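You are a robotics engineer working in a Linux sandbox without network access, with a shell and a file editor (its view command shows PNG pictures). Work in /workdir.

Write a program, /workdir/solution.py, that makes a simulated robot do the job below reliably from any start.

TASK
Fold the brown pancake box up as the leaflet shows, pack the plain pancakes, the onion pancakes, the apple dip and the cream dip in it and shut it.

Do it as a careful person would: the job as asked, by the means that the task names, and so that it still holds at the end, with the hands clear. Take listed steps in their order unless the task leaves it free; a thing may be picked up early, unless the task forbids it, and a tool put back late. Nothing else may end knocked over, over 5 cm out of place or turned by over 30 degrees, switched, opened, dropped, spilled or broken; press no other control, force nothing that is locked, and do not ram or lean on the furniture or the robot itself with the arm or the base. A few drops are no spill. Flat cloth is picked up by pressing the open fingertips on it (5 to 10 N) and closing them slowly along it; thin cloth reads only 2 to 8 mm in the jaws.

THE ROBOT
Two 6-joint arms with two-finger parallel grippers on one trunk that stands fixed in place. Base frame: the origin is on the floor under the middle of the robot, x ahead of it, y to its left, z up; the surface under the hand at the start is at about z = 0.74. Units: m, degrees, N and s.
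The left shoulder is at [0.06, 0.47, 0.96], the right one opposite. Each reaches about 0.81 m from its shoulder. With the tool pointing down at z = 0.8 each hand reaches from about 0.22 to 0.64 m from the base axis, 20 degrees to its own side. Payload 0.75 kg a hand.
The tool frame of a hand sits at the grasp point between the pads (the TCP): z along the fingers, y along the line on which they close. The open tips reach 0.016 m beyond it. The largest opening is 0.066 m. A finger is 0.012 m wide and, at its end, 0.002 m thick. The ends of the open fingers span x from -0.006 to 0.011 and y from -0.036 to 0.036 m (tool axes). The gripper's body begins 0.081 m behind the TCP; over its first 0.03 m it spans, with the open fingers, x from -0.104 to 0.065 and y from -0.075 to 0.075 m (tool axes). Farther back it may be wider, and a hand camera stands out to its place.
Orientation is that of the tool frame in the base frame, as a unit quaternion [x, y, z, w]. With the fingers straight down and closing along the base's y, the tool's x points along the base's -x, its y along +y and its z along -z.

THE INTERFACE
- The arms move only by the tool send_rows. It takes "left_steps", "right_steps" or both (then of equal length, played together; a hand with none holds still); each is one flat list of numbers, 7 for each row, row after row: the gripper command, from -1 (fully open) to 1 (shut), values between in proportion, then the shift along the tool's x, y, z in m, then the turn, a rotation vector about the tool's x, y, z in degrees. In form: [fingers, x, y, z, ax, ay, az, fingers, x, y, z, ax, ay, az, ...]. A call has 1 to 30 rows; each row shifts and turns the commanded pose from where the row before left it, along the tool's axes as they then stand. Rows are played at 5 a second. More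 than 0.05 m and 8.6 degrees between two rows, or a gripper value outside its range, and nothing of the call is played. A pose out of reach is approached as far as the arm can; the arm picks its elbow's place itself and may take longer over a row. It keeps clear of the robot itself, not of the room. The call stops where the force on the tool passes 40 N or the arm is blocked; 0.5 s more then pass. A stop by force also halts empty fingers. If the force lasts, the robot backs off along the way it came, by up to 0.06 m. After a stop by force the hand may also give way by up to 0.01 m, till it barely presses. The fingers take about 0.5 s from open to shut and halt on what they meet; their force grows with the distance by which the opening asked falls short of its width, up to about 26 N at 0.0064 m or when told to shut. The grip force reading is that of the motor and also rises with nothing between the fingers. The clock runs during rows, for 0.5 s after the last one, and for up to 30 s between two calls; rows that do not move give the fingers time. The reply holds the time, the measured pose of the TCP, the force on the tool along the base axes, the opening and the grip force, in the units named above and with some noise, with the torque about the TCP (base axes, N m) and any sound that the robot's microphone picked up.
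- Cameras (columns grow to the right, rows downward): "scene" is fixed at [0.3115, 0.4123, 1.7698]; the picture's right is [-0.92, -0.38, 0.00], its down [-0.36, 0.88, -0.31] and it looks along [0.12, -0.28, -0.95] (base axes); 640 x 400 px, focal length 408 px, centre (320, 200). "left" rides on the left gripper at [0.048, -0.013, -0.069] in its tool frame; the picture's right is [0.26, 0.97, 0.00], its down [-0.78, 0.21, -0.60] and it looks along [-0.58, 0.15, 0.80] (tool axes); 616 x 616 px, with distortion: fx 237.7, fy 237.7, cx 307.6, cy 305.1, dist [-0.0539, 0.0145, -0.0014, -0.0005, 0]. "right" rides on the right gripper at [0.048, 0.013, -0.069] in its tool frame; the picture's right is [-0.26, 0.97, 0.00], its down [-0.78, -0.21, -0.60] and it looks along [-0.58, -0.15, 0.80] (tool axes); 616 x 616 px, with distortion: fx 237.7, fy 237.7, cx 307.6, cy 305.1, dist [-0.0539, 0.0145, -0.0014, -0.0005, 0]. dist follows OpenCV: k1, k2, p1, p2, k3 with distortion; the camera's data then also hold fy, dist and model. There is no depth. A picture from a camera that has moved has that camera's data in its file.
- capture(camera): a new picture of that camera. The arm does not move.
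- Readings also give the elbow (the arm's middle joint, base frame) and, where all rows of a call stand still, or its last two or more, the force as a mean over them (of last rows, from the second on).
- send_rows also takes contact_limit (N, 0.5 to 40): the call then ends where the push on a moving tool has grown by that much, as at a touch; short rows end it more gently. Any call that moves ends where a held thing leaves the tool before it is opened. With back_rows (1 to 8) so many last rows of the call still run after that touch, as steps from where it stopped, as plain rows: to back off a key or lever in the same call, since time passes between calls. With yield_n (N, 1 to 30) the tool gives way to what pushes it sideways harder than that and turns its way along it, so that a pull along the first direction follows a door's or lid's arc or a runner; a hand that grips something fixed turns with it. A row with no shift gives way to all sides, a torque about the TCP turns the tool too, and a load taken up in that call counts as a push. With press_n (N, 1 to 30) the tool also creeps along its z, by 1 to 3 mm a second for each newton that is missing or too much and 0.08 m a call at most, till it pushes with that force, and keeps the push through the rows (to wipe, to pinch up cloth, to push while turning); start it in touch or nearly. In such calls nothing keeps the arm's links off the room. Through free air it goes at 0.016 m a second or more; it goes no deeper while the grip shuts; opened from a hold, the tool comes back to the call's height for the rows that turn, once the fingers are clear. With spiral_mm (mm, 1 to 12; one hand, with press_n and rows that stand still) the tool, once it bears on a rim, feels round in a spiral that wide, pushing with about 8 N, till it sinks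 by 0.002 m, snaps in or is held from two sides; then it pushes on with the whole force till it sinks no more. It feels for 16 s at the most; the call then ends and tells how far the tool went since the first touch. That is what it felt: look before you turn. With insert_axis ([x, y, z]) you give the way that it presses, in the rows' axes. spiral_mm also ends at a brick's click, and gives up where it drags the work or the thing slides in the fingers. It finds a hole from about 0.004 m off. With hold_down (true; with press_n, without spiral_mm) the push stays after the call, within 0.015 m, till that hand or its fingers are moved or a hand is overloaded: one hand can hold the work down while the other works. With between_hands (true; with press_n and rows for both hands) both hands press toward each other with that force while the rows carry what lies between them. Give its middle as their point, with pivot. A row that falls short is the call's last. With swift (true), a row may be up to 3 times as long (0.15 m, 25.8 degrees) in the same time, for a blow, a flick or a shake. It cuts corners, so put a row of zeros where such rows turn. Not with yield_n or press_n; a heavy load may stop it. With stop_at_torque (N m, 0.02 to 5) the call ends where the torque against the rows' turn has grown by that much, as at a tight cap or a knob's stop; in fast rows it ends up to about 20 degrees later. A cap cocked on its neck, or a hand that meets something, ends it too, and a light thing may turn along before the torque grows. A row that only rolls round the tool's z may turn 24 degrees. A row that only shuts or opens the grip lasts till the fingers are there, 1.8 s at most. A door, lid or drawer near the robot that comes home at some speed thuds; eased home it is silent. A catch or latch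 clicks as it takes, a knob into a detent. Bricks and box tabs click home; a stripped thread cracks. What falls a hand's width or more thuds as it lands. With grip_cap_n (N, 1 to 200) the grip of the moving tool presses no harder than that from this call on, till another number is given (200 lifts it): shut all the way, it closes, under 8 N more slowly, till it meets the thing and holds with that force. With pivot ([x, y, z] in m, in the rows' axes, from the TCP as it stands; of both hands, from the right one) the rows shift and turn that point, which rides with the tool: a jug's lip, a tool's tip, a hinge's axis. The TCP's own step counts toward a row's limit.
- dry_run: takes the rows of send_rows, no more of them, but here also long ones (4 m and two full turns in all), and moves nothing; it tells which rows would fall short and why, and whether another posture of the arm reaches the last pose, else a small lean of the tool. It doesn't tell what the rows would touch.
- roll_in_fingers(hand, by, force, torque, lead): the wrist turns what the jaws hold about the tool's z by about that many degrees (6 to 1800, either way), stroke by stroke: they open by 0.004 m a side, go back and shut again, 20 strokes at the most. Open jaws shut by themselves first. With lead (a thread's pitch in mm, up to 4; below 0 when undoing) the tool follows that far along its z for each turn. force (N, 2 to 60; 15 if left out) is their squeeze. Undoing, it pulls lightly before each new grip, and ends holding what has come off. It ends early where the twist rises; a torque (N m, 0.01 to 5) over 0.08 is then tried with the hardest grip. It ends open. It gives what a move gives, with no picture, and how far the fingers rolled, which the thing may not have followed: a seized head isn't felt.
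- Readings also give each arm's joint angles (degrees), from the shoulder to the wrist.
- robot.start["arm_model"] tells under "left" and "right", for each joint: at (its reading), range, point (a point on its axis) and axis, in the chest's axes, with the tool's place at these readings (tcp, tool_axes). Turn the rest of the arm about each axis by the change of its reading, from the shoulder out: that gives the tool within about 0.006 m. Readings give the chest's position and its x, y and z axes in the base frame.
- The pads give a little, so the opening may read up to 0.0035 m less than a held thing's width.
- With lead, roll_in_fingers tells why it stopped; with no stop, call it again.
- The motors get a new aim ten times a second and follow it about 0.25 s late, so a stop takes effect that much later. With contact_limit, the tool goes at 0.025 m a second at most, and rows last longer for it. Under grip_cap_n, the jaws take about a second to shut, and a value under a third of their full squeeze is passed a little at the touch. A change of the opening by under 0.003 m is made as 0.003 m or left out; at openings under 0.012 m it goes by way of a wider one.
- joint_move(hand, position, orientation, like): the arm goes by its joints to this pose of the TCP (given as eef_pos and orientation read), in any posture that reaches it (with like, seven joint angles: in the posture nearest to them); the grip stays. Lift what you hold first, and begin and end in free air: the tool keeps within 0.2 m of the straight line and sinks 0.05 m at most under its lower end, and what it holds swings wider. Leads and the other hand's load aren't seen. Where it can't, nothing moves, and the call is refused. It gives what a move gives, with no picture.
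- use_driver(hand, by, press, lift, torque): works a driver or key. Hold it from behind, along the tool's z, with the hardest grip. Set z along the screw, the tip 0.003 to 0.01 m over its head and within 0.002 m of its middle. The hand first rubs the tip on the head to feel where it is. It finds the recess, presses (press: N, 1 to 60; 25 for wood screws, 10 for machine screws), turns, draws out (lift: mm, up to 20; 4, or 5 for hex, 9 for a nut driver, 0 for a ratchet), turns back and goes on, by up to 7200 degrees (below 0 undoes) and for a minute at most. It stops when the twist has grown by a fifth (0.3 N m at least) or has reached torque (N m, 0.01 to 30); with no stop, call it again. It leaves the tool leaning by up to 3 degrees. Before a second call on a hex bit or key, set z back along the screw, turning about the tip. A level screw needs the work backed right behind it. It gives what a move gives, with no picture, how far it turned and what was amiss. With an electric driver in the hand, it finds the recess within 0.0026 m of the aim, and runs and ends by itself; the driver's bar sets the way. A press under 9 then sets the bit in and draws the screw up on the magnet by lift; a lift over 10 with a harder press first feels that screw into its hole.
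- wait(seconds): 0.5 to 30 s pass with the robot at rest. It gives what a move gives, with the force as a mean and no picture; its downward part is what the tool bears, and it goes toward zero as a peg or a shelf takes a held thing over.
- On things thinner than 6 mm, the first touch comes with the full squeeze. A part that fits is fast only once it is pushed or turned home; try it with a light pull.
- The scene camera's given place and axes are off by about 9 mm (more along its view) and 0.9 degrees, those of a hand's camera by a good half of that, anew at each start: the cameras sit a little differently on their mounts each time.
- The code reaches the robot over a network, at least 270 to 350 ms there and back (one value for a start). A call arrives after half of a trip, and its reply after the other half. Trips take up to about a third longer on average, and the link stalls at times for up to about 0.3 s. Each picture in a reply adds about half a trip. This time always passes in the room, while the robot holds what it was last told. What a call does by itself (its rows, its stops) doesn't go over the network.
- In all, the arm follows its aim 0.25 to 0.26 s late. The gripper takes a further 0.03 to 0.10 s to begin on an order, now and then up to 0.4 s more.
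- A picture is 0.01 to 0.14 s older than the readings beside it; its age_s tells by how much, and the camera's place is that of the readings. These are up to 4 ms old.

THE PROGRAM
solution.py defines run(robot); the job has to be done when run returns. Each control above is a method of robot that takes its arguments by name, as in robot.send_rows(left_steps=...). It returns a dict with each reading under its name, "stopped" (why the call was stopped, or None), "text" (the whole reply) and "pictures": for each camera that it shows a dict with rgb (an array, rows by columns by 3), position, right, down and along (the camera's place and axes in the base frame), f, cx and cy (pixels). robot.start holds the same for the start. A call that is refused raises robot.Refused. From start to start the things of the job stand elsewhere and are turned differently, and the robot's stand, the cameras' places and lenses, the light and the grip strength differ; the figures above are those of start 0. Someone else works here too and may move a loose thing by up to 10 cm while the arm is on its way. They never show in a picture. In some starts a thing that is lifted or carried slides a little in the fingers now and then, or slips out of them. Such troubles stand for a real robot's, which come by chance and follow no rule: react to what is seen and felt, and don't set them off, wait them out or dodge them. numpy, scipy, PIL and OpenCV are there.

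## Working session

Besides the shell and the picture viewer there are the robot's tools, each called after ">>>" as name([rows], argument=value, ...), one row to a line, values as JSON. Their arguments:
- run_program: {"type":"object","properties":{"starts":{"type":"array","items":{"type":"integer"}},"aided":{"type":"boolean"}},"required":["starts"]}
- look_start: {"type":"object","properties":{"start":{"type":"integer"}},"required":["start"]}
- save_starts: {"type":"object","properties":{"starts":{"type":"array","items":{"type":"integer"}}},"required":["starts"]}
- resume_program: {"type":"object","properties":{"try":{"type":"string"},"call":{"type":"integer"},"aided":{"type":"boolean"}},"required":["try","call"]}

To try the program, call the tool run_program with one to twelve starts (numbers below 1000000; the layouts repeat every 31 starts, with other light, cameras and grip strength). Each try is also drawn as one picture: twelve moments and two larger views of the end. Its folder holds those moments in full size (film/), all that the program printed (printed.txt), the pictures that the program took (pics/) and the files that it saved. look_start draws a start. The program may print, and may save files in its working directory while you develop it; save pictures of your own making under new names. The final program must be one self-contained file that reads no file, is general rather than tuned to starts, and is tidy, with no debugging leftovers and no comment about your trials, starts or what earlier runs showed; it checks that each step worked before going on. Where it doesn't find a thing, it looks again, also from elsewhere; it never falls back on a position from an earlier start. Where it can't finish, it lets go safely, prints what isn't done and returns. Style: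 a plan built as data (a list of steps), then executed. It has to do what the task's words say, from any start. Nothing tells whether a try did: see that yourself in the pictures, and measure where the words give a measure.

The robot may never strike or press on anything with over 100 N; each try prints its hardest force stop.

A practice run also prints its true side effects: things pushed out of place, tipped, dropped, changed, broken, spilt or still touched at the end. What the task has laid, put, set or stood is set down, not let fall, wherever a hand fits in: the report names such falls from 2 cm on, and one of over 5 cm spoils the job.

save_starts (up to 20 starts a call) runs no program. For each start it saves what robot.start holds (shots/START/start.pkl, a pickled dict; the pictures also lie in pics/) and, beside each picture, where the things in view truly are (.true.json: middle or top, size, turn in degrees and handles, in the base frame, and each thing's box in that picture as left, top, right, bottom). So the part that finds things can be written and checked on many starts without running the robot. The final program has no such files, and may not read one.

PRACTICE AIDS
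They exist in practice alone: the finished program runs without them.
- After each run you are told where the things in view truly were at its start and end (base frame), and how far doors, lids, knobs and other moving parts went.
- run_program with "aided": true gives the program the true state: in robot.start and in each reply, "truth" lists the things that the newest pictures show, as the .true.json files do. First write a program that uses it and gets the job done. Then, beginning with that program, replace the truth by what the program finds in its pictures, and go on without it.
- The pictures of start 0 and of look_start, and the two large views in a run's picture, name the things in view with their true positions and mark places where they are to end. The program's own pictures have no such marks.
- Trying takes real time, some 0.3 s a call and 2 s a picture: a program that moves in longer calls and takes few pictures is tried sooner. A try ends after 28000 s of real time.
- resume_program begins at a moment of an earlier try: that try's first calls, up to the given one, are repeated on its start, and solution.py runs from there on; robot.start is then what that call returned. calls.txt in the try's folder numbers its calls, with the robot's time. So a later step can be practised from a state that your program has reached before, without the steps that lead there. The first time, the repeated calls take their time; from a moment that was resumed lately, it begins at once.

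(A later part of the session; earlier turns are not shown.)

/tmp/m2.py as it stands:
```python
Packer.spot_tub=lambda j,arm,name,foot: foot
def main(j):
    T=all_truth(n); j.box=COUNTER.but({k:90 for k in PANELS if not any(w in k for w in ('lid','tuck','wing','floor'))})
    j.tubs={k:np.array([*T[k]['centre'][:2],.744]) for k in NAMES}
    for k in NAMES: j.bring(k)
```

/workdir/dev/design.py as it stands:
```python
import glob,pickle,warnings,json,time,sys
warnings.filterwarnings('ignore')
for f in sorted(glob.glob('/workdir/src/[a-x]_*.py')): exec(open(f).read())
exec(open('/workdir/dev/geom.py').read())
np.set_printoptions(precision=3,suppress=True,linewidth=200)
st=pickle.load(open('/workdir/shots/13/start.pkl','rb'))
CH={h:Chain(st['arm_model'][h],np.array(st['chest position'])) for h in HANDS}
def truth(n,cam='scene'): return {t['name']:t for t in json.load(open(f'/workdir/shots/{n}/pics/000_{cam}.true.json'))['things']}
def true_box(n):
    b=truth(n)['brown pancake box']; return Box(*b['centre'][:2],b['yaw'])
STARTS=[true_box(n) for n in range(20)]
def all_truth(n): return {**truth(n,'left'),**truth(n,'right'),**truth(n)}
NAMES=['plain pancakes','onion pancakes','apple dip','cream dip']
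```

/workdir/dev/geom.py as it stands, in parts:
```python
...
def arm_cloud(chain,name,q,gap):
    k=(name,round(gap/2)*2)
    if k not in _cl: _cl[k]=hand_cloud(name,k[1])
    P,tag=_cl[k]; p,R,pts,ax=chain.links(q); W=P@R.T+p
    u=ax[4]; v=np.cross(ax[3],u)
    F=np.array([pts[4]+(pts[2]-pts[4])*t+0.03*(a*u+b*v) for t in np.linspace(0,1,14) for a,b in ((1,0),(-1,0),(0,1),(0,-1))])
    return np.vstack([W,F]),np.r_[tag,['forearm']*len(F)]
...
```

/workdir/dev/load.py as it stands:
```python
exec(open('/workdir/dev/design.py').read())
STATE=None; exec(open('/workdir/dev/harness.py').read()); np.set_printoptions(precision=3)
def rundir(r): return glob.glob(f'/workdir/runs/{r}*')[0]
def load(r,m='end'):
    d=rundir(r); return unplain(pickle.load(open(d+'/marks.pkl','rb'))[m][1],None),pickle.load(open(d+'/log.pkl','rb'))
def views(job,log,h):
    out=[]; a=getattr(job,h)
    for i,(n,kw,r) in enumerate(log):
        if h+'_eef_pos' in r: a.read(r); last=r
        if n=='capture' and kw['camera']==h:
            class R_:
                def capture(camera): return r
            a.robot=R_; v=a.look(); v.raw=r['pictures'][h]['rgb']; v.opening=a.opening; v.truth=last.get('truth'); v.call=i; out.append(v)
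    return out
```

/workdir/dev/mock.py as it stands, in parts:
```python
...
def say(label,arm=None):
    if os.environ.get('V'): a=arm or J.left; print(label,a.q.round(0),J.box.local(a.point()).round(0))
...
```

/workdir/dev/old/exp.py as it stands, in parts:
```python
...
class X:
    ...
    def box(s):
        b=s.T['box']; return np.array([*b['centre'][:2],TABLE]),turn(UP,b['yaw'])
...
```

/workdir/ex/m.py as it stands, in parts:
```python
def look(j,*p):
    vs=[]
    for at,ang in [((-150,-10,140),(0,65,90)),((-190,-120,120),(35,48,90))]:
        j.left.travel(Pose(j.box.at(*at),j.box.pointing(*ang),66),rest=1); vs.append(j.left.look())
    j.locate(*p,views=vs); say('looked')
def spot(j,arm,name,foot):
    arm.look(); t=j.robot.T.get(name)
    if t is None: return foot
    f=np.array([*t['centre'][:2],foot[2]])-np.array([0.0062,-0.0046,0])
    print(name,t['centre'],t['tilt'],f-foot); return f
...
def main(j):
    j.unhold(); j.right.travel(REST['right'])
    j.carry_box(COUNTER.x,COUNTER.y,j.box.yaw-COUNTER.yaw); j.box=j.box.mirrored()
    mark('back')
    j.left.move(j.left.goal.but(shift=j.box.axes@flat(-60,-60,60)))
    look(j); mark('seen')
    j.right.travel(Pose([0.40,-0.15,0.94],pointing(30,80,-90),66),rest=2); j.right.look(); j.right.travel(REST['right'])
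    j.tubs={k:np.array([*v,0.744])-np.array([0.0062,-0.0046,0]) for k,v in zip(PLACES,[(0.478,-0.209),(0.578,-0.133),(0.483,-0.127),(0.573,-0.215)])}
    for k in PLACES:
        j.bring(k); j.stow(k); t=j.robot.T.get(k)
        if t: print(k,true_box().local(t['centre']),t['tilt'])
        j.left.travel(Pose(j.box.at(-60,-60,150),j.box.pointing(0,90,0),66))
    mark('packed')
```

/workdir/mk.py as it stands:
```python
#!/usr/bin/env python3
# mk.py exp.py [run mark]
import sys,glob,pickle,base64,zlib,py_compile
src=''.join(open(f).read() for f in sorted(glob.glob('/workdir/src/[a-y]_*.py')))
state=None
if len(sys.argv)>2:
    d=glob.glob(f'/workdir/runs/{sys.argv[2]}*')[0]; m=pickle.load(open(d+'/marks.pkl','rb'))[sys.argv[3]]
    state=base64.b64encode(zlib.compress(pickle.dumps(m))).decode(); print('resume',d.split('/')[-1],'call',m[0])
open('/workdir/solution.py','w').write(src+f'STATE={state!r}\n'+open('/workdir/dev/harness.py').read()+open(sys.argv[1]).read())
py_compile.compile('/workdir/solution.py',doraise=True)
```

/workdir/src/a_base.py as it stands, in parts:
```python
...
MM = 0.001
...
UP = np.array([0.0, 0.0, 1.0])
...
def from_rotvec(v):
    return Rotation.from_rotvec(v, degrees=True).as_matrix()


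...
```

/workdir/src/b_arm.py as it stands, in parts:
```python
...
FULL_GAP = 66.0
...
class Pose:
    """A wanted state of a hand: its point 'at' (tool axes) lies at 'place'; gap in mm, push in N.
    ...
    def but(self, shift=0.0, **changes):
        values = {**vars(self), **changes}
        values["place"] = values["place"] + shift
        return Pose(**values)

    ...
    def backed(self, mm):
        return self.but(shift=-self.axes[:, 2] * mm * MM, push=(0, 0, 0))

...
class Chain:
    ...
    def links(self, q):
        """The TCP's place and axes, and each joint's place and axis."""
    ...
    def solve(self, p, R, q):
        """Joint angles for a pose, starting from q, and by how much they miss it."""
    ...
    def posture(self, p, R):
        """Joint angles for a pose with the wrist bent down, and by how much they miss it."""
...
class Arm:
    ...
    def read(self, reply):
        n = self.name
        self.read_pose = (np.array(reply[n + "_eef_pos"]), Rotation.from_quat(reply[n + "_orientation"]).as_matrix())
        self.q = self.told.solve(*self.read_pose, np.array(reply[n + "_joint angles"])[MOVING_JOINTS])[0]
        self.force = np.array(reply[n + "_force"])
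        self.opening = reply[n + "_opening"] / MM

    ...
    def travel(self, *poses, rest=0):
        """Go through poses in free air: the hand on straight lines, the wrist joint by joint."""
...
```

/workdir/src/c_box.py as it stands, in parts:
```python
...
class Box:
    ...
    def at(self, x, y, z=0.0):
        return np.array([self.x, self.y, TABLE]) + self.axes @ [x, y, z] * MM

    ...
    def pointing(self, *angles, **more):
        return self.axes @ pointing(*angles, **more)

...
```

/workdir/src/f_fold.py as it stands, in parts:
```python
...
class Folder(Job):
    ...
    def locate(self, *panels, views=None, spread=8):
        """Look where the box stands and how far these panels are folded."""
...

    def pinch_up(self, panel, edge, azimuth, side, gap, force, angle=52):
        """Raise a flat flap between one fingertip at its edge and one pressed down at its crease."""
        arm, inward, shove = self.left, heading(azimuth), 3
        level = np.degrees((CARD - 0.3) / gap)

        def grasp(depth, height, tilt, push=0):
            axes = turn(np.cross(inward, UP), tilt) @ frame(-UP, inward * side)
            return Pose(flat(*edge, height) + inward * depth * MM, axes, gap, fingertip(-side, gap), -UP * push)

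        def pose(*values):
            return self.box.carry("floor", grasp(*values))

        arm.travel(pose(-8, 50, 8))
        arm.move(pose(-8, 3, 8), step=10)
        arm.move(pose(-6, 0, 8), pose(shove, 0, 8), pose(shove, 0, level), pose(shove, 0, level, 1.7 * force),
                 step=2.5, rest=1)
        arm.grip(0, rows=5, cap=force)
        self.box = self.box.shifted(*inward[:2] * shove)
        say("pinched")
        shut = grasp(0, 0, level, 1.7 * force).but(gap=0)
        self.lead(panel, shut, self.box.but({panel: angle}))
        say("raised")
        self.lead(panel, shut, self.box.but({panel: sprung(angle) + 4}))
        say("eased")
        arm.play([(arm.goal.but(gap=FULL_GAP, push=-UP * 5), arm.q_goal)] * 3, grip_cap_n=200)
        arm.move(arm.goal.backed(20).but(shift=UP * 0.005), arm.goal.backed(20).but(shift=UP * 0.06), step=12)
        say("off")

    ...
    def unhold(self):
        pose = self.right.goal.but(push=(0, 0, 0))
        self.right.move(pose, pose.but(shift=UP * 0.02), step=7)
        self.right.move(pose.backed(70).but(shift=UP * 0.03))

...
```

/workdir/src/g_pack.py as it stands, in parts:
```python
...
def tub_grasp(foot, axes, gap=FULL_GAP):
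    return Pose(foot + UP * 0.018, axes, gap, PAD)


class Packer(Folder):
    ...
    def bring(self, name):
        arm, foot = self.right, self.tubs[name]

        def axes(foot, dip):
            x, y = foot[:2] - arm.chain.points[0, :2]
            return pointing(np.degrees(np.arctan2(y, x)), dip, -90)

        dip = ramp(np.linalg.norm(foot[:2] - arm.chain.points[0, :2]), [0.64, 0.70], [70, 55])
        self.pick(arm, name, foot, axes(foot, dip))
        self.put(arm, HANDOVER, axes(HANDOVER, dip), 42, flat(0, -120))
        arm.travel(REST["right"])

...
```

```bash
cd /workdir && cat dev/geom.py dev/stubs.py dev/t_tub.py; python3 - <<'E'
exec(open('/workdir/dev/design.py').read())
for n in range(20):
    T=all_truth(n); b=STARTS[n]
    print(n,'box %.3f %.3f %.0f'%(b.x,b.y,b.yaw),' '.join('(%.3f,%.3f)'%tuple(T[k]['centre'][:2]) if k in T else '-' for k in NAMES),[k for k in T if k not in NAMES and 'pancake box' not in k])
print(all_truth(13))
E
```

```text
# offline clearance checks (exec after the sources)
def hand_cloud(name,gap):
    P=[];tag=[]
    for s in (-1,1):
        for z in np.r_[np.arange(16,-50,-4.),-50,-65,-80]:
            k=min(1,(16-z)/66); x0,x1=-2.5-26.5*k,7.5+21.5*k; yi=gap/2+4*k; yo=gap/2+1.5+25.5*k
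            for x in np.linspace(x0,x1,3+int(k*4)):
                for y in (yi,yo): P.append((x,s*y,z)); tag.append('tip' if z>-25 else 'finger')
    def block(x,y,z,t):
        for a in sweep(*x,13):
            for b in sweep(*y,13):
                for c in sweep(*z,14): P.append((a,b,c)); tag.append(t)
    block((-25,25),(-75,75),(-108,-81),'rail'); cy=-13 if name=='left' else 13
    block((40,65),(cy-15,cy+15),(-95,-68),'cam'); block((-104,-60),(-25,25),(-150,-100),'d405'); block((-30,30),(-30,30),(-215,-120),'body')
    return np.array(P)*MM,np.array(tag)
_cl={}
def arm_cloud(chain,name,q,gap):
    k=(name,round(gap/2)*2)
    if k not in _cl: _cl[k]=hand_cloud(name,k[1])
    P,tag=_cl[k]; p,R,pts,ax=chain.links(q); W=P@R.T+p
    u=ax[4]; v=np.cross(ax[3],u)
    F=np.array([pts[4]+(pts[2]-pts[4])*t+0.03*(a*u+b*v) for t in np.linspace(0,1,14) for a,b in ((1,0),(-1,0),(0,1),(0,-1))])
    return np.vstack([W,F]),np.r_[tag,['forearm']*len(F)]
def panel_dist(box,name,W):
    R,t=box.placing(name); L=(W-t)@R/MM; poly=np.array(PANELS[name][3],float); a=poly; b=np.roll(poly,-1,0); e=b-a
    ok=(e**2).sum(1)>1e-9; a,b,e=a[ok],b[ok],e[ok]
    d=L[:,None,:2]-a; tt=np.clip((d*e).sum(2)/(e**2).sum(1),0,1); dist=np.linalg.norm(d-tt[...,None]*e,axis=2).min(1)
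    y=L[:,None,1]; cr=((a[:,1]>y)!=(b[:,1]>y))&(L[:,None,0]<a[:,0]+(y-a[:,1])*e[:,0]/np.where(e[:,1]==0,1e-9,e[:,1]))
    dist[cr.sum(1)%2==1]=0
    return np.hypot(dist,np.maximum(np.abs(L[:,2]-1.5)-1.5,0))
def clear(chain,name,q,gap,box,skip=()):
    W,tag=arm_cloud(chain,name,q,gap); out={}
    for n in PANELS:
        d=panel_dist(box,n,W); d[(tag=='tip')&(n in skip)]=999; i=d.argmin(); out[n]=(d[i],tag[i])
    z=np.where(tag=='tip',9,W[:,2]); i=z.argmin(); out['table']=((z[i]-TABLE)/MM,tag[i])
    g=np.maximum(W[:,0]-0.177,W[:,2]-0.85); i=g.argmin(); out['guard']=(g[i]/MM,tag[i])
    e=np.where(W[:,1]<0.48,0.62+(W[:,2]-TABLE)*0.35-W[:,0],9); i=e.argmin(); out['easel']=(e[i]/MM,tag[i])
    return out
def show(chain,name,poses,boxes,bend=1,skip=(),lim=12,labels=None,quiet=False):
    q=None; worst=999; lines=[]; Q=[]
    for i,(p,b) in enumerate(zip(poses,boxes)):
        q,m=chain.posture(p.tcp,p.axes) if q is None else chain.solve(p.tcp,p.axes,q); Q.append(q)
        c=clear(chain,name,q,p.gap,b,skip) if not quiet else {}
        lines.append(f"{labels[i] if labels is not None else i:>5.0f} q {q.round(0).astype(int)} {'MISS %.3f'%m if m>.002 else ''} "+' '.join(f'{k}:{v[0]:.0f}({v[1]})' for k,v in c.items() if v[0]<lim))
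        if m>.002: worst=-99
    Q=np.array(Q); margin=min(worst,(Q-chain.limits[:,0]).min(),(chain.limits[:,1]-Q).min(),np.abs(Q[:,4]).min(),Q[:,2].min()-20)
    if not quiet: print('\n'.join(lines))
    return margin
Folder.locate=lambda *a,**k: None
Job.find_box=lambda s: None
exec(open('/workdir/dev/load.py').read())
from PIL import Image
from scipy.ndimage import maximum_filter
ims=[]
for n in range(20):
    s=pickle.load(open(f'/workdir/shots/{n}/start.pkl','rb')); v=View(s['pictures']['right']); T=all_truth(n)
    mid=np.array([0.44,-0.14,0.7705]); P=level_picture(v,mid,230); S=roundness(P)
    white=cv2.blur(P.min(2),(25,25)); S2=S*(white>white.max()-0.9)
    pk=np.argwhere((S2==maximum_filter(S2,41))&(S2>0.3)); pk=sorted(pk,key=lambda c:-S[tuple(c)])[:6]; txt=''
    im=np.clip(np.exp(P)*1.2,0,255).astype(np.uint8).copy()
    for c in pk:
        xy=mid[:2]+(c-230)*MM; k=min([k for k in NAMES if k in T],key=lambda k:np.linalg.norm(xy-T[k]['centre'][:2])); d=np.linalg.norm(xy-T[k]['centre'][:2])/MM
        lab=np.percentile(on_rings(P,c,[8,12,15]).reshape(-1,3),70,axis=0); ring=np.median(on_rings(P,c,[24.]).reshape(-1,3),0)
        txt+=f"\n   {k[:5] if d<45 else '-----'} {S[tuple(c)]:.2f} lab{(lab-lab[1]).round(2)} {lab[1]-white.max():.2f} ring{(ring-lab).round(2)}"; cv2.circle(im,tuple(map(int,c[::-1])),28,(0,255,0),1)
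    if n<7: print(n,txt)
    ims.append(cv2.resize(im,None,fx=.65,fy=.65))
Image.fromarray(np.vstack([np.hstack(ims[i:i+4]) for i in range(0,12,4)])).save('/tmp/tr.png')
0 box 0.316 0.241 -58 (0.305,-0.200) (0.377,-0.097) (0.285,-0.121) (0.398,-0.176) ['small red tray']
1 box 0.343 0.303 -124 (0.319,-0.074) (0.436,-0.123) (0.392,-0.037) (0.362,-0.160) ['small red tray']
2 box 0.328 0.255 -89 (0.412,-0.047) (0.453,-0.167) (0.488,-0.077) (0.377,-0.136) ['small red tray']
3 box 0.397 0.256 -79 (0.493,-0.014) (0.432,-0.124) (0.522,-0.091) (0.403,-0.048) ['small red tray']
4 box 0.337 0.255 -106 (0.461,-0.217) (0.361,-0.140) (0.380,-0.234) (0.442,-0.123) ['small red tray']
5 box 0.386 0.268 -78 (0.543,-0.065) (0.447,-0.147) (0.543,-0.147) (0.447,-0.065) ['small red tray']
6 box 0.304 0.177 -73 (0.456,-0.198) (0.392,-0.307) (0.483,-0.276) (0.365,-0.230) ['small red tray']
7 box 0.345 0.210 -85 (0.447,-0.105) (0.485,-0.226) (0.522,-0.137) (0.409,-0.194) ['small red tray']
8 box 0.349 0.262 -79 (0.434,-0.111) (0.548,-0.057) (0.455,-0.032) (0.527,-0.136) ['small red tray']
9 box 0.449 0.344 -56 (0.490,0.004) (0.565,-0.098) (0.572,-0.002) (0.483,-0.092) ['small red tray']
10 box 0.309 0.284 -107 (0.466,-0.021) (0.427,-0.141) (0.509,-0.090) (0.384,-0.071) ['small red tray']
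11 box 0.350 0.166 -55 (0.540,-0.158) (0.476,-0.266) (0.566,-0.235) (0.449,-0.189) ['small red tray']
12 box 0.397 0.232 -76 (0.534,-0.049) (0.597,-0.158) (0.615,-0.064) (0.516,-0.143) []
13 box 0.341 0.166 -86 (0.478,-0.209) (0.578,-0.133) (0.483,-0.127) (0.573,-0.215) ['small red tray']
14 box 0.439 0.222 -56 (0.362,-0.141) (0.468,-0.073) (0.373,-0.060) (0.457,-0.154) ['small red tray']
15 box 0.382 0.226 -58 (0.502,-0.203) (0.446,-0.090) (0.423,-0.183) (0.525,-0.110) []
16 box 0.336 0.235 -92 (0.506,-0.125) (0.390,-0.073) (0.431,-0.160) (0.465,-0.038) []
17 box 0.369 0.235 -69 (0.461,-0.166) (0.573,-0.108) (0.480,-0.086) (0.555,-0.188) ['small red tray']
18 box 0.329 0.253 -112 (0.387,-0.068) (0.305,-0.164) (0.400,-0.149) (0.292,-0.083) ['small red tray']
19 box 0.376 0.162 -65 (0.459,-0.109) (0.404,-0.222) (0.492,-0.184) (0.371,-0.147) []
{'brown pancake box': {'name': 'brown pancake box', 'centre': [0.341, 0.166, 0.741], 'size': [0.206, 0.138, 0.003], 'yaw': -86.0, 'tilt': 0, 'foot_top_z': [0.74, 0.743], 'box': [296, 217, 378, 311]}, 'plain pancakes': {'name': 'plain pancakes', 'centre': [0.478, -0.209, 0.757], 'size': [0.057, 0.057, 0.026], 'yaw': 86.0, 'tilt': 0, 'foot_top_z': [0.744, 0.77], 'box': [351, 119, 371, 138]}, 'brown pancake box inside': {'name': 'brown pancake box inside', 'top': [0.345, 0.166, 0.743], 'size': [0.162, 0.111], 'yaw': -86.0}, 'onion pancakes': {'name': 'onion pancakes', 'centre': [0.578, -0.133, 0.757], 'size': [0.057, 0.057, 0.026], 'yaw': 86.0, 'tilt': 0, 'foot_top_z': [0.744, 0.77], 'box': [309, 122, 329, 143]}, 'apple dip': {'name': 'apple dip', 'centre': [0.483, -0.127, 0.757], 'size': [0.055, 0.055, 0.027], 'yaw': 86.0, 'tilt': 0, 'foot_top_z': [0.744, 0.771], 'box': [337, 138, 353, 158]}, 'cream dip': {'name': 'cream dip', 'centre':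 [0.573, -0.215, 0.757], 'size': [0.055, 0.055, 0.027], 'yaw': 86.0, 'tilt': 0, 'foot_top_z': [0.744, 0.771], 'box': [325, 103, 344, 122]}, 'brown pancake box right front ear': {'name': 'brown pancake box right front ear', 'centre': [0.251, 0.028, 0.741], 'handles': [[0.256, 0.003, 0.741]], 'moves': 'turns', 'axis': [-1.0, -0.07, 0.0], 'pivot': [0.247, 0.059, 0.741], 'now': -0.0, 'shut_open': [90.0, 0.0], 'box': [379, 227, 404, 250]}, 'brown pancake box front wall': {'name': 'brown pancake box front wall', 'centre': [0.241, 0.159, 0.741], 'moves': 'turns', 'axis': [-0.07, 1.0, 0.0], 'pivot': [0.272, 0.161, 0.741], 'now': 0.0, 'shut_open': [90.0, 0.0], 'box': [346, 240, 400, 322]}, 'brown pancake box right outer wall': {'name': 'brown pancake box right outer wall', 'centre': [0.35, 0.031, 0.741], 'moves': 'turns', 'axis': [-1.0, -0.07, 0.0], 'pivot': [0.348, 0.062, 0.741], 'now': 0.0, 'shut_open': [90.0, 0.0], 'box': [332, 197, 385, 239]}, 'brown pancake box right wall top': {'name': 'brown pancake box right wall top', 'centre': [0.352, -0.004, 0.741], 'moves': 'turns', 'axis': [-1.0, -0.07, 0.0], 'pivot': [0.352, 0.0, 0.741], 'now': 0.0, 'shut_open': [90.0, 0.0], 'box': [343, 196, 378, 214]}, 'small red tray': {'name': 'small red tray', 'centre': [0.528, -0.171, 0.746], 'size': [0.17, 0.2, 0.012], 'yaw': 86.0, 'tilt': 0, 'foot_top_z': [0.74, 0.752], 'box': [298, 98, 382, 170]}, 'brown pancake box right inner wall': {'name': 'brown pancake box right inner wall', 'centre': [0.355, -0.038, 0.741], 'handles': [[0.356, -0.061, 0.741]], 'moves': 'turns', 'axis': [-1.0, -0.07, 0.0], 'pivot': [0.353, -0.007, 0.741], 'now': 0.0, 'shut_open': [90.0, 0.0], 'box': [344, 179, 385, 212]}, 'brown pancake box right back ear': {'name': 'brown pancake box right back ear', 'centre': [0.449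, 0.042, 0.741], 'handles': [[0.447, 0.016, 0.741]], 'moves': 'turns', 'axis': [-1.0, -0.07, 0.0], 'pivot': [0.449, 0.073, 0.741], 'now': 0.0, 'shut_open': [90.0, 0.0], 'box': [312, 191, 340, 217]}, 'brown pancake box back wall': {'name': 'brown pancake box back wall', 'centre': [0.441, 0.172, 0.741], 'moves': 'turns', 'axis': [0.07, -1.0, 0.0], 'pivot': [0.41, 0.17, 0.741], 'now': -0.0, 'shut_open': [90.0, 0.0], 'box': [275, 208, 331, 284]}, 'brown pancake box left front ear': {'name': 'brown pancake box left front ear', 'centre': [0.233, 0.29, 0.741], 'handles': [[0.235, 0.316, 0.741]], 'moves': 'turns', 'axis': [1.0, 0.07, 0.0], 'pivot': [0.233, 0.258, 0.741], 'now': -0.0, 'shut_open': [90.0, 0.0], 'box': [336, 311, 368, 344]}, 'brown pancake box left outer wall': {'name': 'brown pancake box left outer wall', 'centre': [0.332, 0.3, 0.741], 'moves': 'turns', 'axis': [1.0, 0.07, 0.0], 'pivot': [0.334, 0.269, 0.741], 'now': 0.0, 'shut_open': [90.0, 0.0], 'box': [283, 286, 345, 336]}}
```

```bash
cd /workdir && ls runs/045_start13 runs/045_start13/film start0/pics; nproc; free -g
```

```text
runs/045_start13:
calls.txt
film
film.png
log.pkl
marks.pkl
printed.txt
solution.py

runs/045_start13/film:
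00_691s.png
01_691s.png
02_691s.png
03_728s.png
04_728s.png
05_728s.png
06_728s.png
07_728s.png
08_728s.png
09_740s.png
10_740s.png
11_740s.png

start0/pics:
000_left.json
000_left.png
000_right.json
000_right.png
000_scene.json
000_scene.png
2
               total        used        free      shared  buff/cache   available
Mem:               3           0           3           0           0           3
Swap:              0           0           0
```

View /workdir/runs/045_start13/film.png

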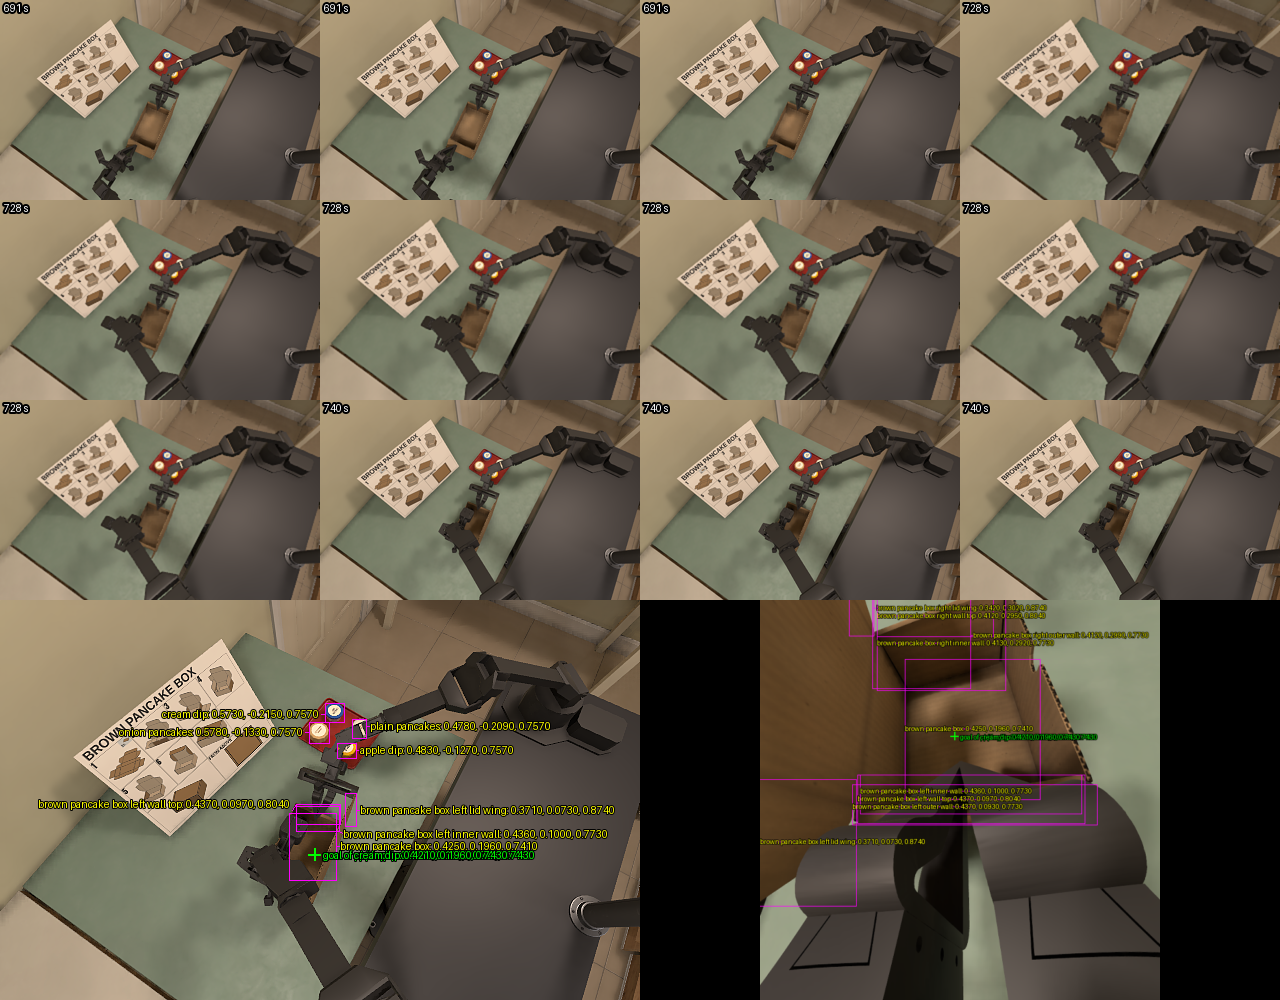

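```bash
cd /workdir && cat > /tmp/q.py <<'E'
exec(open('/workdir/dev/design.py').read())
ch=CH['right']
def q(foot,dip,off):
    x,y=foot[:2]-ch.points[0,:2]
    p=tub_grasp(np.array(foot),pointing(np.degrees(np.arctan2(y,x))+off,dip,-90))
    out=[]
    for pp in (p,p.backed(90),p.but(shift=UP*0.045)):
        qq,m=ch.posture(pp.tcp,pp.axes); out.append((qq,m))
    return min(abs(a[4]) for a,m in out),min(a[2] for a,m in out),max(m for a,m in out)>0.002,out[0][0]
for foot in [(0.285,-0.121,.744),(0.305,-0.2,.744),(0.392,-0.307,.744),(0.45,-0.15,.744),(0.55,-0.05,.744),(0.615,-0.064,.744),(0.572,-0.002,.744),(0.30,0.115,.74)]:
    foot=np.array(foot); print(foot,np.linalg.norm(foot[:2]-ch.points[0,:2]).round(3))
    for dip in (55,62,70,76):
        print('  ',dip,' | '.join('%d: q5 %.0f el %.0f %s'%(o,*q(foot,dip,o)[:2],'X' if q(foot,dip,o)[2] else '') for o in (-40,-25,0,25,40)))
E
python3 /tmp/q.py
```

```text
[ 0.285 -0.121  0.744] 0.415
   55 -40: q5 28 el 124  | -25: q5 19 el 129  | 0: q5 1 el 132 X | 25: q5 19 el 128  | 40: q5 28 el 124 
   62 -40: q5 25 el 121  | -25: q5 15 el 124  | 0: q5 0 el 127  | 25: q5 15 el 124  | 40: q5 25 el 121 
   70 -40: q5 26 el 116  | -25: q5 19 el 119  | 0: q5 14 el 121  | 25: q5 19 el 119  | 40: q5 26 el 116 
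   76 -40: q5 30 el 113  | -25: q5 26 el 115  | 0: q5 23 el 116  | 25: q5 26 el 115  | 40: q5 30 el 113 
[ 0.305 -0.2    0.744] 0.365
   55 -40: q5 28 el 135  | -25: q5 20 el 139  | 0: q5 4 el 142 X | 25: q5 20 el 139  | 40: q5 28 el 135 
   62 -40: q5 23 el 132  | -25: q5 15 el 135  | 0: q5 4 el 138 X | 25: q5 15 el 135  | 40: q5 23 el 132 
   70 -40: q5 22 el 128  | -25: q5 15 el 130  | 0: q5 8 el 132  | 25: q5 15 el 130  | 40: q5 22 el 128 
   76 -40: q5 25 el 125  | -25: q5 20 el 126  | 0: q5 17 el 127  | 25: q5 20 el 126  | 40: q5 25 el 124 
[ 0.392 -0.307  0.744] 0.37
   55 -40: q5 28 el 134  | -25: q5 19 el 138  | 0: q5 4 el 141 X | 25: q5 19 el 138  | 40: q5 28 el 134 
   62 -40: q5 23 el 131  | -25: q5 15 el 134  | 0: q5 4 el 137 X | 25: q5 15 el 134  | 40: q5 23 el 131 
   70 -40: q5 22 el 127  | -25: q5 15 el 129  | 0: q5 8 el 131  | 25: q5 15 el 129  | 40: q5 22 el 127 
   76 -40: q5 25 el 123  | -25: q5 21 el 125  | 0: q5 18 el 126  | 25: q5 21 el 125  | 40: q5 25 el 123 
[ 0.45  -0.15   0.744] 0.504
   55 -40: q5 30 el 103  | -25: q5 19 el 108  | 0: q5 0 el 111  | 25: q5 19 el 108  | 40: q5 30 el 103 
   62 -40: q5 31 el 99  | -25: q5 22 el 103  | 0: q5 12 el 106  | 25: q5 22 el 103  | 40: q5 31 el 99 
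   70 -40: q5 36 el 93  | -25: q5 30 el 96  | 0: q5 25 el 98  | 25: q5 30 el 96  | 40: q5 36 el 93 
   76 -40: q5 41 el 89  | -25: q5 38 el 91  | 0: q5 35 el 93  | 25: q5 38 el 91  | 40: q5 41 el 89 
[ 0.55  -0.05   0.744] 0.645
   55 -40: q5 46 el 55  | -25: q5 33 el 64  | 0: q5 23 el 69  | 25: q5 33 el 64  | 40: q5 46 el 55 
   62 -40: q5 53 el 47  | -25: q5 43 el 55  | 0: q5 36 el 60  | 25: q5 43 el 55  | 40: q5 53 el 47 
   70 -40: q5 65 el 32  | -25: q5 57 el 41  | 0: q5 52 el 46  | 25: q5 57 el 41  | 40: q5 65 el 31 
   76 -40: q5 74 el 2 X | -25: q5 72 el 18 X | 0: q5 67 el 27  | 25: q5 72 el 18 X | 40: q5 81 el 2 X
[ 0.615 -0.064  0.744] 0.688
   55 -40: q5 56 el 22 X | -25: q5 41 el 41  | 0: q5 29 el 49  | 25: q5 41 el 41  | 40: q5 56 el 22 X
   62 -40: q5 67 el 2 X | -25: q5 53 el 20 X | 0: q5 45 el 34  | 25: q5 53 el 20 X | 40: q5 67 el 2 X
   70 -40: q5 67 el 27 X | -25: q5 68 el 13 X | 0: q5 67 el 2 X | 25: q5 68 el 13 X | 40: q5 67 el 9 X
   76 -40: q5 72 el 27 X | -25: q5 69 el 27 X | 0: q5 68 el 27 X | 25: q5 69 el 11 X | 40: q5 72 el 8 X
[ 0.572 -0.002  0.744] 0.694
   55 -40: q5 57 el 2 X | -25: q5 42 el 36  | 0: q5 30 el 46  | 25: q5 42 el 36  | 40: q5 57 el 2 X
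   62 -40: q5 64 el 2 X | -25: q5 55 el 2 X | 0: q5 46 el 27 X | 25: q5 55 el 2 X | 40: q5 66 el 7 X
   70 -40: q5 66 el 27 X | -25: q5 63 el 2 X | 0: q5 66 el 10 X | 25: q5 64 el 2 X | 40: q5 67 el 27 X
   76 -40: q5 71 el 27 X | -25: q5 69 el 27 X | 0: q5 68 el 27 X | 25: q5 69 el 27 X | 40: q5 71 el 27 X
[0.3   0.115 0.74 ] 0.632
   55 -40: q5 43 el 61  | -25: q5 31 el 69  | 0: q5 20 el 74  | 25: q5 31 el 69  | 40: q5 43 el 61 
   62 -40: q5 49 el 54  | -25: q5 40 el 61  | 0: q5 32 el 66  | 25: q5 40 el 61  | 40: q5 49 el 54 
   70 -40: q5 59 el 43  | -25: q5 52 el 49  | 0: q5 48 el 53  | 25: q5 52 el 49  | 40: q5 59 el 43 
   76 -40: q5 70 el 29  | -25: q5 64 el 36  | 0: q5 61 el 40  | 25: q5 64 el 36  | 40: q5 70 el 29 
```

```bash
cd /workdir && sed -i 's/\[0.64, 0.70\], \[70, 55\])/[0.50, 0.62, 0.70], [76, 70, 55])/' src/g_pack.py && python3 dev/mock.py /tmp/m2.py $(seq 0 19) 2>&1 | grep -v '^==' | cut -c1-200 | head -90; python3 dev/mock.py ex/m.py 045_start13 side2 2>&1 | cut -c1-200 | head -50
```

```text
start 0
  ! r bring:49/pick:21  Q5 17
  ! r bring:49/pick:23  Q5 17
  ! r bring:50/put:30  Q5 19
  ! r bring:50/put:34  LIMIT 7 [68. 63. 41. -0. 61. -0.]
  ! r bring:50/put:35  LIMIT 6 [68. 64. 41. -0. 61. -0.]
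  ! r bring:50/put:37  LIMIT 6 [68. 64. 41. -0. 61. -0.]
  ! r bring:50/put:38  LIMIT 8 [68. 62. 43. -0. 61. -0.]
  ! r bring:50/put:34  LIMIT 7 [68. 63. 41. -0. 61. -0.]
  ! r bring:50/put:35  LIMIT 6 [68. 64. 41. -0. 61. -0.]
  ! r bring:50/put:37  LIMIT 6 [68. 64. 41. -0. 61. -0.]
  ! r bring:50/put:38  LIMIT 8 [68. 62. 43. -0. 61. -0.]
  ! r bring:50/put:34  LIMIT 7 [68. 63. 41. -0. 61. -0.]
  ! r bring:50/put:35  LIMIT 6 [68. 64. 41. -0. 61. -0.]
  ! r bring:50/put:37  LIMIT 6 [68. 64. 41. -0. 61. -0.]
  ! r bring:50/put:38  LIMIT 8 [68. 62. 43. -0. 61. -0.]
  ! r bring:50/put:34  LIMIT 7 [68. 63. 41. -0. 61. -0.]
  ! r bring:50/put:35  LIMIT 6 [68. 64. 41. -0. 61. -0.]
  ! r bring:50/put:37  LIMIT 6 [68. 64. 41. -0. 61. -0.]
  ! r bring:50/put:38  LIMIT 8 [68. 62. 43. -0. 61. -0.]
start 1
  ! r bring:50/put:34  LIMIT 6 [68. 64. 41.  0. 61. -0.]
  ! r bring:50/put:35  LIMIT 6 [68. 64. 41.  0. 61. -0.]
  ! r bring:50/put:37  LIMIT 6 [68. 64. 41.  0. 61. -0.]
  ! r bring:50/put:38  LIMIT 8 [68. 62. 43.  0. 61. -0.]
  ! r bring:50/put:34  LIMIT 7 [68. 63. 43.  0. 60. -0.]
  ! r bring:50/put:35  LIMIT 6 [68. 64. 43.  0. 59. -0.]
  ! r bring:50/put:37  LIMIT 6 [68. 64. 43.  0. 59. -0.]
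  ! r bring:50/put:34  LIMIT 6 [68. 64. 41.  0. 61. -0.]
  ! r bring:50/put:35  LIMIT 6 [68. 64. 41.  0. 61. -0.]
  ! r bring:50/put:37  LIMIT 6 [68. 64. 41.  0. 61. -0.]
  ! r bring:50/put:38  LIMIT 8 [68. 62. 43.  0. 61. -0.]
start 2
  ! r bring:50/put:34  LIMIT 7 [68. 63. 41. -0. 61. -0.]
  ! r bring:50/put:35  LIMIT 6 [68. 64. 41. -0. 61. -0.]
  ! r bring:50/put:37  LIMIT 6 [68. 64. 41. -0. 61. -0.]
  ! r bring:50/put:38  LIMIT 8 [68. 62. 43. -0. 61. -0.]
  ! r bring:50/put:34  LIMIT 7 [68. 63. 41. -0. 61. -0.]
  ! r bring:50/put:35  LIMIT 6 [68. 64. 41. -0. 61. -0.]
  ! r bring:50/put:37  LIMIT 6 [68. 64. 41. -0. 61. -0.]
  ! r bring:50/put:38  LIMIT 8 [68. 62. 43. -0. 61. -0.]
start 3
  ! r bring:50/put:34  LIMIT 7 [68. 63. 42.  0. 60. -0.]
  ! r bring:50/put:35  LIMIT 6 [68. 64. 42.  0. 60. -0.]
  ! r bring:50/put:37  LIMIT 6 [68. 64. 42.  0. 60. -0.]
start 4
  ! r bring:50/put:34  LIMIT 7 [68. 63. 41. -0. 61. -0.]
  ! r bring:50/put:35  LIMIT 6 [68. 64. 41. -0. 61. -0.]
  ! r bring:50/put:37  LIMIT 6 [68. 64. 41. -0. 61. -0.]
  ! r bring:50/put:38  LIMIT 8 [68. 62. 43. -0. 61. -0.]
  ! r bring:50/put:34  LIMIT 7 [68. 63. 41. -0. 61. -0.]
  ! r bring:50/put:35  LIMIT 6 [68. 64. 41. -0. 61. -0.]
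  ! r bring:50/put:37  LIMIT 6 [68. 64. 41. -0. 61. -0.]
  ! r bring:50/put:38  LIMIT 8 [68. 62. 43. -0. 61. -0.]
  ! r bring:50/put:34  LIMIT 7 [68. 63. 41. -0. 61. -0.]
  ! r bring:50/put:35  LIMIT 6 [68. 64. 41. -0. 61. -0.]
  ! r bring:50/put:37  LIMIT 6 [68. 64. 41. -0. 61. -0.]
  ! r bring:50/put:38  LIMIT 8 [68. 62. 43. -0. 61. -0.]
  ! r bring:50/put:34  LIMIT 7 [68. 63. 43. -0. 59. -0.]
  ! r bring:50/put:35  LIMIT 7 [68. 63. 43. -0. 59. -0.]
  ! r bring:50/put:37  LIMIT 7 [68. 63. 43. -0. 59. -0.]
start 5
  ! r bring:50/put:34  LIMIT 7 [68. 63. 42.  0. 61. -0.]
  ! r bring:50/put:35  LIMIT 6 [68. 64. 42.  0. 60. -0.]
  ! r bring:50/put:37  LIMIT 6 [68. 64. 42.  0. 60. -0.]
start 6
  ! r bring:50/put:34  LIMIT 6 [68. 64. 41. -0. 61. -0.]
  ! r bring:50/put:35  LIMIT 6 [68. 64. 41. -0. 61. -0.]
  ! r bring:50/put:37  LIMIT 6 [68. 64. 41. -0. 61. -0.]
  ! r bring:50/put:38  LIMIT 8 [68. 62. 43. -0. 61. -0.]
  ! r bring:49/pick:21  Q5 18
  ! r bring:49/pick:23  Q5 18
  ! r bring:50/put:30  Q5 19
  ! r bring:50/put:34  LIMIT 6 [68. 64. 41. -0. 61. -0.]
  ! r bring:50/put:35  LIMIT 6 [68. 64. 41. -0. 61. -0.]
  ! r bring:50/put:37  LIMIT 6 [68. 64. 41. -0. 61. -0.]
  ! r bring:50/put:38  LIMIT 8 [68. 62. 43. -0. 61. -0.]
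  ! r bring:50/put:34  LIMIT 6 [68. 64. 41. -0. 61. -0.]
  ! r bring:50/put:35  LIMIT 6 [68. 64. 41. -0. 61. -0.]
  ! r bring:50/put:37  LIMIT 6 [68. 64. 41. -0. 61. -0.]
  ! r bring:50/put:38  LIMIT 8 [68. 62. 43. -0. 61. -0.]
  ! r bring:49/pick:21  Q5 20
  ! r bring:49/pick:23  Q5 20
  ! r bring:50/put:34  LIMIT 6 [68. 64. 41. -0. 61. -0.]
  ! r bring:50/put:35  LIMIT 6 [68. 64. 41. -0. 61. -0.]
  ! r bring:50/put:37  LIMIT 6 [68. 64. 41. -0. 61. -0.]
  ! r bring:50/put:38  LIMIT 8 [68. 62. 43. -0. 61. -0.]
start 7
  ! r bring:50/put:35  LIMIT 8 [68. 62. 45. -0. 57. -0.]
  ! r bring:50/put:37  LIMIT 8 [68. 62. 45. -0. 57. -0.]
  ! r unhold:146 right wing:8(rail@0/7) LIMIT 5 [46. 65. 46. 60. 48. 90.]
== back calls 12 t 30
== seen calls 18 t 44
  ! r bring:50/put:34  LIMIT 7 [68. 63. 43. -1. 60. -2.]
  ! r bring:50/put:35  LIMIT 6 [68. 64. 43. -1. 59. -2.]
  ! r bring:50/put:37  LIMIT 6 [68. 64. 43. -1. 59. -2.]
  ! l stow:57/put:37 left front ear:6(finger@0/3) left rim:3(finger@0/3) left inner:2(finger@0/3)
  ! l stow:57/put:38 left rim:4(finger@0/9) left inner:3(finger@0/9)
  ! l stow:57/put:37 right front ear:6(finger@0/3) right rim:3(finger@0/3) right inner:2(finger@0/3)
  ! l stow:57/put:38 right rim:4(finger@0/9) right inner:3(finger@0/9)
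  ! r bring:50/put:31 arm:8(d405@18/20)
  ! l stow:57/put:37 left rim:7(finger@0/3) left inner:6(finger@0/3)
  ! l stow:57/put:37 right rim:7(finger@0/3) right inner:6(finger@0/3)
== packed calls 130 t 253
== end calls 130 t 253
```

```bash
cd /workdir && ./mk.py ex/m.py 045_start13 side2
```

```text
resume 045_start13 call 276
```

>>> resume_program(try="045_start13", call=276, aided=true)

```text
start 13: the program ran to its end; ended at 785 s after 17 calls; force stops 0; side effects: none; picture: runs/046_start13/film.png
truly, at the start (base frame, m): brown pancake box middle [0.341, 0.166, 0.741], turned -86.0 degrees; plain pancakes middle [0.478, -0.209, 0.757], turned 86.0 degrees; brown pancake box inside top [0.345, 0.166, 0.743], turned -86.0 degrees; onion pancakes middle [0.578, -0.133, 0.757], turned 86.0 degrees; apple dip middle [0.483, -0.127, 0.757], turned 86.0 degrees; cream dip middle [0.573, -0.215, 0.757], turned 86.0 degrees; brown pancake box right front ear middle [0.251, 0.028, 0.741], turned to -0.0 degrees (shut 90.0, open 0.0); brown pancake box front wall middle [0.241, 0.159, 0.741], turned to 0.0 degrees (shut 90.0, open 0.0); brown pancake box right outer wall middle [0.35, 0.031, 0.741], turned to 0.0 degrees (shut 90.0, open 0.0); brown pancake box right wall top middle [0.352, -0.004, 0.741], turned to 0.0 degrees (shut 90.0, open 0.0); small red tray middle [0.528, -0.171, 0.746], turned 86.0 degrees; brown pancake box right inner wall middle [0.355, -0.038, 0.741], turned to 0.0 degrees (shut 90.0, open 0.0); brown pancake box right back ear middle [0.449, 0.042, 0.741], turned to 0.0 degrees (shut 90.0, open 0.0); brown pancake box back wall middle [0.441, 0.172, 0.741], turned to -0.0 degrees (shut 90.0, open 0.0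); brown pancake box left front ear middle [0.233, 0.29, 0.741], turned to -0.0 degrees (shut 90.0, open 0.0); brown pancake box left outer wall middle [0.332, 0.3, 0.741], turned to 0.0 degrees (shut 90.0, open 0.0)
truly, at the end (base frame, m): brown pancake box middle [0.437, 0.205, 0.741], turned -83.0 degrees; plain pancakes middle [0.478, -0.209, 0.757], turned 86.0 degrees; brown pancake box inside top [0.441, 0.206, 0.743], turned -83.0 degrees; onion pancakes middle [0.578, -0.133, 0.757], turned 86.0 degrees; apple dip middle [0.483, -0.127, 0.757], turned 86.0 degrees; cream dip middle [0.573, -0.215, 0.757], turned 86.0 degrees; brown pancake box left wall top middle [0.425, 0.304, 0.804], turned to 93.8 degrees (shut 90.0, open 0.0); brown pancake box left outer wall middle [0.425, 0.308, 0.773], turned to 89.6 degrees (shut 90.0, open 0.0); brown pancake box left inner wall middle [0.425, 0.301, 0.773], turned to 85.5 degrees (shut 90.0, open 0.0); brown pancake box left lid wing middle [0.491, 0.328, 0.874], turned to 1.4 degrees (shut 90.0, open 0.0); brown pancake box front wall middle [0.369, 0.196, 0.773], turned to 89.7 degrees (shut 90.0, open 0.0); brown pancake box lid middle [0.506, 0.214, 0.872], turned to 0.8 degrees (shut 90.0, open 0.0); brown pancake box tuck flap middle [0.505, 0.214, 0.967], turned to -0.0 degrees (shut 90.0, open 0.0); brown pancake box back wall middle [0.506, 0.214, 0.773], turned to 89.6 degrees (shut 90.0, open 0.0); brown pancake box right front ear middle [0.412, 0.101, 0.772], turned to 89.6 degrees (shut 90.0, open 0.0); brown pancake box right wall top middle [0.45, 0.106, 0.805], turned to 90.0 degrees (shut 90.0, open 0.0)
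truly, parts that move: brown pancake box right front ear turns from 90 (shut) to 0 (open) degrees: -0 at the start, -0 to 90 on the way, 89.6 at the end; brown pancake box front wall turns from 90 (shut) to 0 (open) degrees: 0 at the start, 0 to 89.9 on the way, 89.7 at the end; brown pancake box right outer wall turns from 90 (shut) to 0 (open) degrees: 0 at the start, 0 to 90.4 on the way, 89.6 at the end; brown pancake box right wall top turns from 90 (shut) to 0 (open) degrees: 0 at the start, 0 to 91.3 on the way, 90 at the end; brown pancake box right inner wall turns from 90 (shut) to 0 (open) degrees: 0 at the start, 0 to 111.1 on the way, 89.4 at the end; brown pancake box right back ear turns from 90 (shut) to 0 (open) degrees: 0 at the start, 0 to 0 on the way, 0 at the end; brown pancake box back wall turns from 90 (shut) to 0 (open) degrees: -0 at the start, -0 to 89.7 on the way, 89.6 at the end; brown pancake box left front ear turns from 90 (shut) to 0 (open) degrees: -0 at the start, -0 to -0 on the way, -0 at the end
#282 gripped l(-100,-20,37) e(-0.2,-0.4,0.6) F(-1,0,5) op8.7 | d(7,4,-0) rfe=90 rwt=91 riw=89 row=90 fw=90 bw=90 liw=86 lwt=94
#285 carried l(-100,-21,41) e(0.3,-1.1,-1.2) F(-12,8,-6) op8.7 | d(7,6,-1) rfe=90 rwt=91 riw=89 row=90 fw=90 bw=90 liw=86 lwt=94
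#288 down l(-99,-31,94) e(1.0,-0.4,-1.2) F(-2,2,-6) op29.7 | d(6,6,-1) rwt=90 rfe=90 riw=89 row=90 fw=90 bw=90 lwt=94
== back #288 t=770 d(6,6,-1) rwt=90 rfe=90 riw=89 row=90 fw=90 bw=90 lwt=94
#293 NOTE left hand out of reach, approached as far as the arm can: row 6 (row 6: the arm would meet the robot's body; short by 0.006 m and 2.0 degrees)
TROUBLE the left arm was held up: out of reach
== end #293 t=785 d(6,6,-1) lwt=94 low=90 liw=86 fw=90 bw=90 rfe=90 rwt=90
```

```bash
cd /workdir && tail -8 runs/046_start13/calls.txt | cut -c1-200; python3 - <<'E'
exec(open('/workdir/dev/load.py').read())
job,log=load('046')
for n,kw,r in log[-5:]:
    print(n,len(kw.get('left_steps',[]))//7,r.get('left_eef_pos'),r.get('left_joint angles'),r.get('left_elbow'))
print(log[-1][2]['text'][:600])
a=job.left
n,kw,r=log[-1]; a.read(log[-3][2] if 'left_eef_pos' in log[-3][2] else log[-2][2]); p,R=a.read_pose; q=a.q
for row in np.reshape(kw['left_steps'],(-1,7)):
    p=p+R@row[1:4]; R=R@from_rotvec(row[4:]); q=a.told.solve(p,R,q)[0]; pts=a.told.links(q)[2]
    W,tag=arm_cloud(a.told,'left',q,66); i=W[:,0].argmin()
    print(p,q.round(0),pts[4],tag[i],W[i])
E
```

```text
286 767.0 s send_rows
287 768.6 s send_rows
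288 770.5 s send_rows
289 772.5 s send_rows
290 779.4 s send_rows
291 782.4 s send_rows
292 782.7 s capture
293 784.9 s send_rows
send_rows 6 [0.3405, 0.1449, 0.9139] [52.0, 13.9, 0.0, 100.9, -7.2, 57.7, -118.9] [0.1399, 0.368, 1.2368]
send_rows 30 [0.391, 0.3128, 0.9014] [14.9, 5.1, 0.0, 118.3, 25.1, 52.0, 33.7] [0.143, 0.4479, 1.2541]
send_rows 10 [0.4112, 0.3655, 0.9001] [2.8, 4.9, 0.0, 121.1, 34.6, 50.5, 77.8] [0.1451, 0.4661, 1.254]
capture 0 None None None
send_rows 7 [0.292, 0.3967, 0.875] [-8.4, -19.2, 0.0, 162.2, 76.9, 33.2, 56.6] [0.0179, 0.4638, 1.2629]
clock: 784.9
left_eef_pos: [0.292, 0.3967, 0.875]
left_orientation: [0.85, -0.387, 0.337, 0.122]
left_force: [6.6, 1.9, -0.9]
left_moment: [-0.13, 0.03, -0.21]
left_opening: 0.0657
left_grasp_force: 0.0
left_joint angles: [-8.4, -19.2, 0.0, 162.2, 76.9, 33.2, 56.6]
left_elbow: [0.0179, 0.4638, 1.2629]
left hand out of reach, approached as far as the arm can: row 6 (row 6: the arm would meet the robot's body; short by 0.006 m and 2.0 degrees)
right_eef_pos: [0.3336, -0.255, 1.0137]
right_orientation: [-0.019, 1.0, 0.011, 0.021]
right_force: [1.2, 1.6, -0.1]
right_moment: [0.08, 0.0, -0.03]
righ
[0.391 0.369 0.898] [  0.   1. 128.  42.  48.  74.] [0.357 0.468 1.069] forearm [0.11  0.45  1.242]
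[0.37  0.374 0.894] [ -2.  -3. 136.  49.  45.  70.] [0.325 0.479 1.058] forearm [0.09  0.491 1.246]
[0.349 0.38  0.889] [ -4.  -6. 143.  57.  42.  66.] [0.292 0.487 1.047] forearm [0.066 0.487 1.248]
[0.328 0.387 0.883] [ -6. -10. 150.  64.  39.  62.] [0.257 0.492 1.037] forearm [0.042 0.481 1.248]
[0.307 0.395 0.878] [ -9. -15. 157.  71.  36.  58.] [0.222 0.494 1.029] forearm [0.016 0.473 1.248]
[0.286 0.403 0.872] [-11. -20. 164.  78.  33.  55.] [0.187 0.494 1.02 ] forearm [-0.013  0.463  1.244]
[0.286 0.403 0.872] [-11. -20. 164.  78.  33.  55.] [0.187 0.494 1.02 ] forearm [-0.013  0.463  1.244]
```

```bash
cd /workdir && python3 - <<'E'
import re
s=open('src/f_fold.py').read()
s=s.replace('''    def pinch_up(self''','''    def inspect(self, *panels):
        """Look at the box from its left end, from above and at a slant."""
        views = []
        for place, dip in [((-150, -10, 140), 65), ((-200, -20, 120), 48)]:
            self.left.travel(Pose(self.box.at(*place), self.box.pointing(0, dip, 90), FULL_GAP), rest=1)
            views.append(self.left.look())
        self.locate(*panels, views=views)
        say("looked")

    def pinch_up(self''',1)
open('src/f_fold.py','w').write(s)
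s=open('dev/geom.py').read()
s=s.replace("    return out\ndef show","    out['shoulder']=((np.linalg.norm(chain.links(q)[2][4,:2]-chain.points[0,:2])-0.16)/MM,'wrist')\n    return out\ndef show")
open('dev/geom.py','w').write(s)
s=open('ex/m.py').read()
s=s[s.index('def spot'):]
s=s.replace("look(j); mark","j.inspect(); mark")
s=re.sub(r"    j.unhold.*?mark\('back'\)\n","",s,flags=re.S)
open('ex/n.py','w').write(s)
E
python3 dev/mock.py ex/n.py 046_start13 back 2>&1 | grep -v LIMIT | cut -c1-200; ./mk.py ex/n.py 046_start13 back
```

```text
== seen calls 6 t 13
  ! l stow:57/put:37 left front ear:6(finger@0/3) left rim:3(finger@0/3) left inner:2(finger@0/3)
  ! l stow:57/put:38 left rim:4(finger@0/9) left inner:3(finger@0/9)
  ! l stow:57/put:37 right front ear:6(finger@0/3) right rim:3(finger@0/3) right inner:2(finger@0/3)
  ! l stow:57/put:38 right rim:4(finger@0/9) right inner:3(finger@0/9)
  ! r bring:50/put:31 arm:8(d405@18/20)
  ! l stow:57/put:37 left rim:7(finger@0/3) left inner:6(finger@0/3)
  ! l stow:57/put:37 right rim:7(finger@0/3) right inner:6(finger@0/3)
== packed calls 118 t 221
== end calls 118 t 221
resume 046_start13 call 288
```

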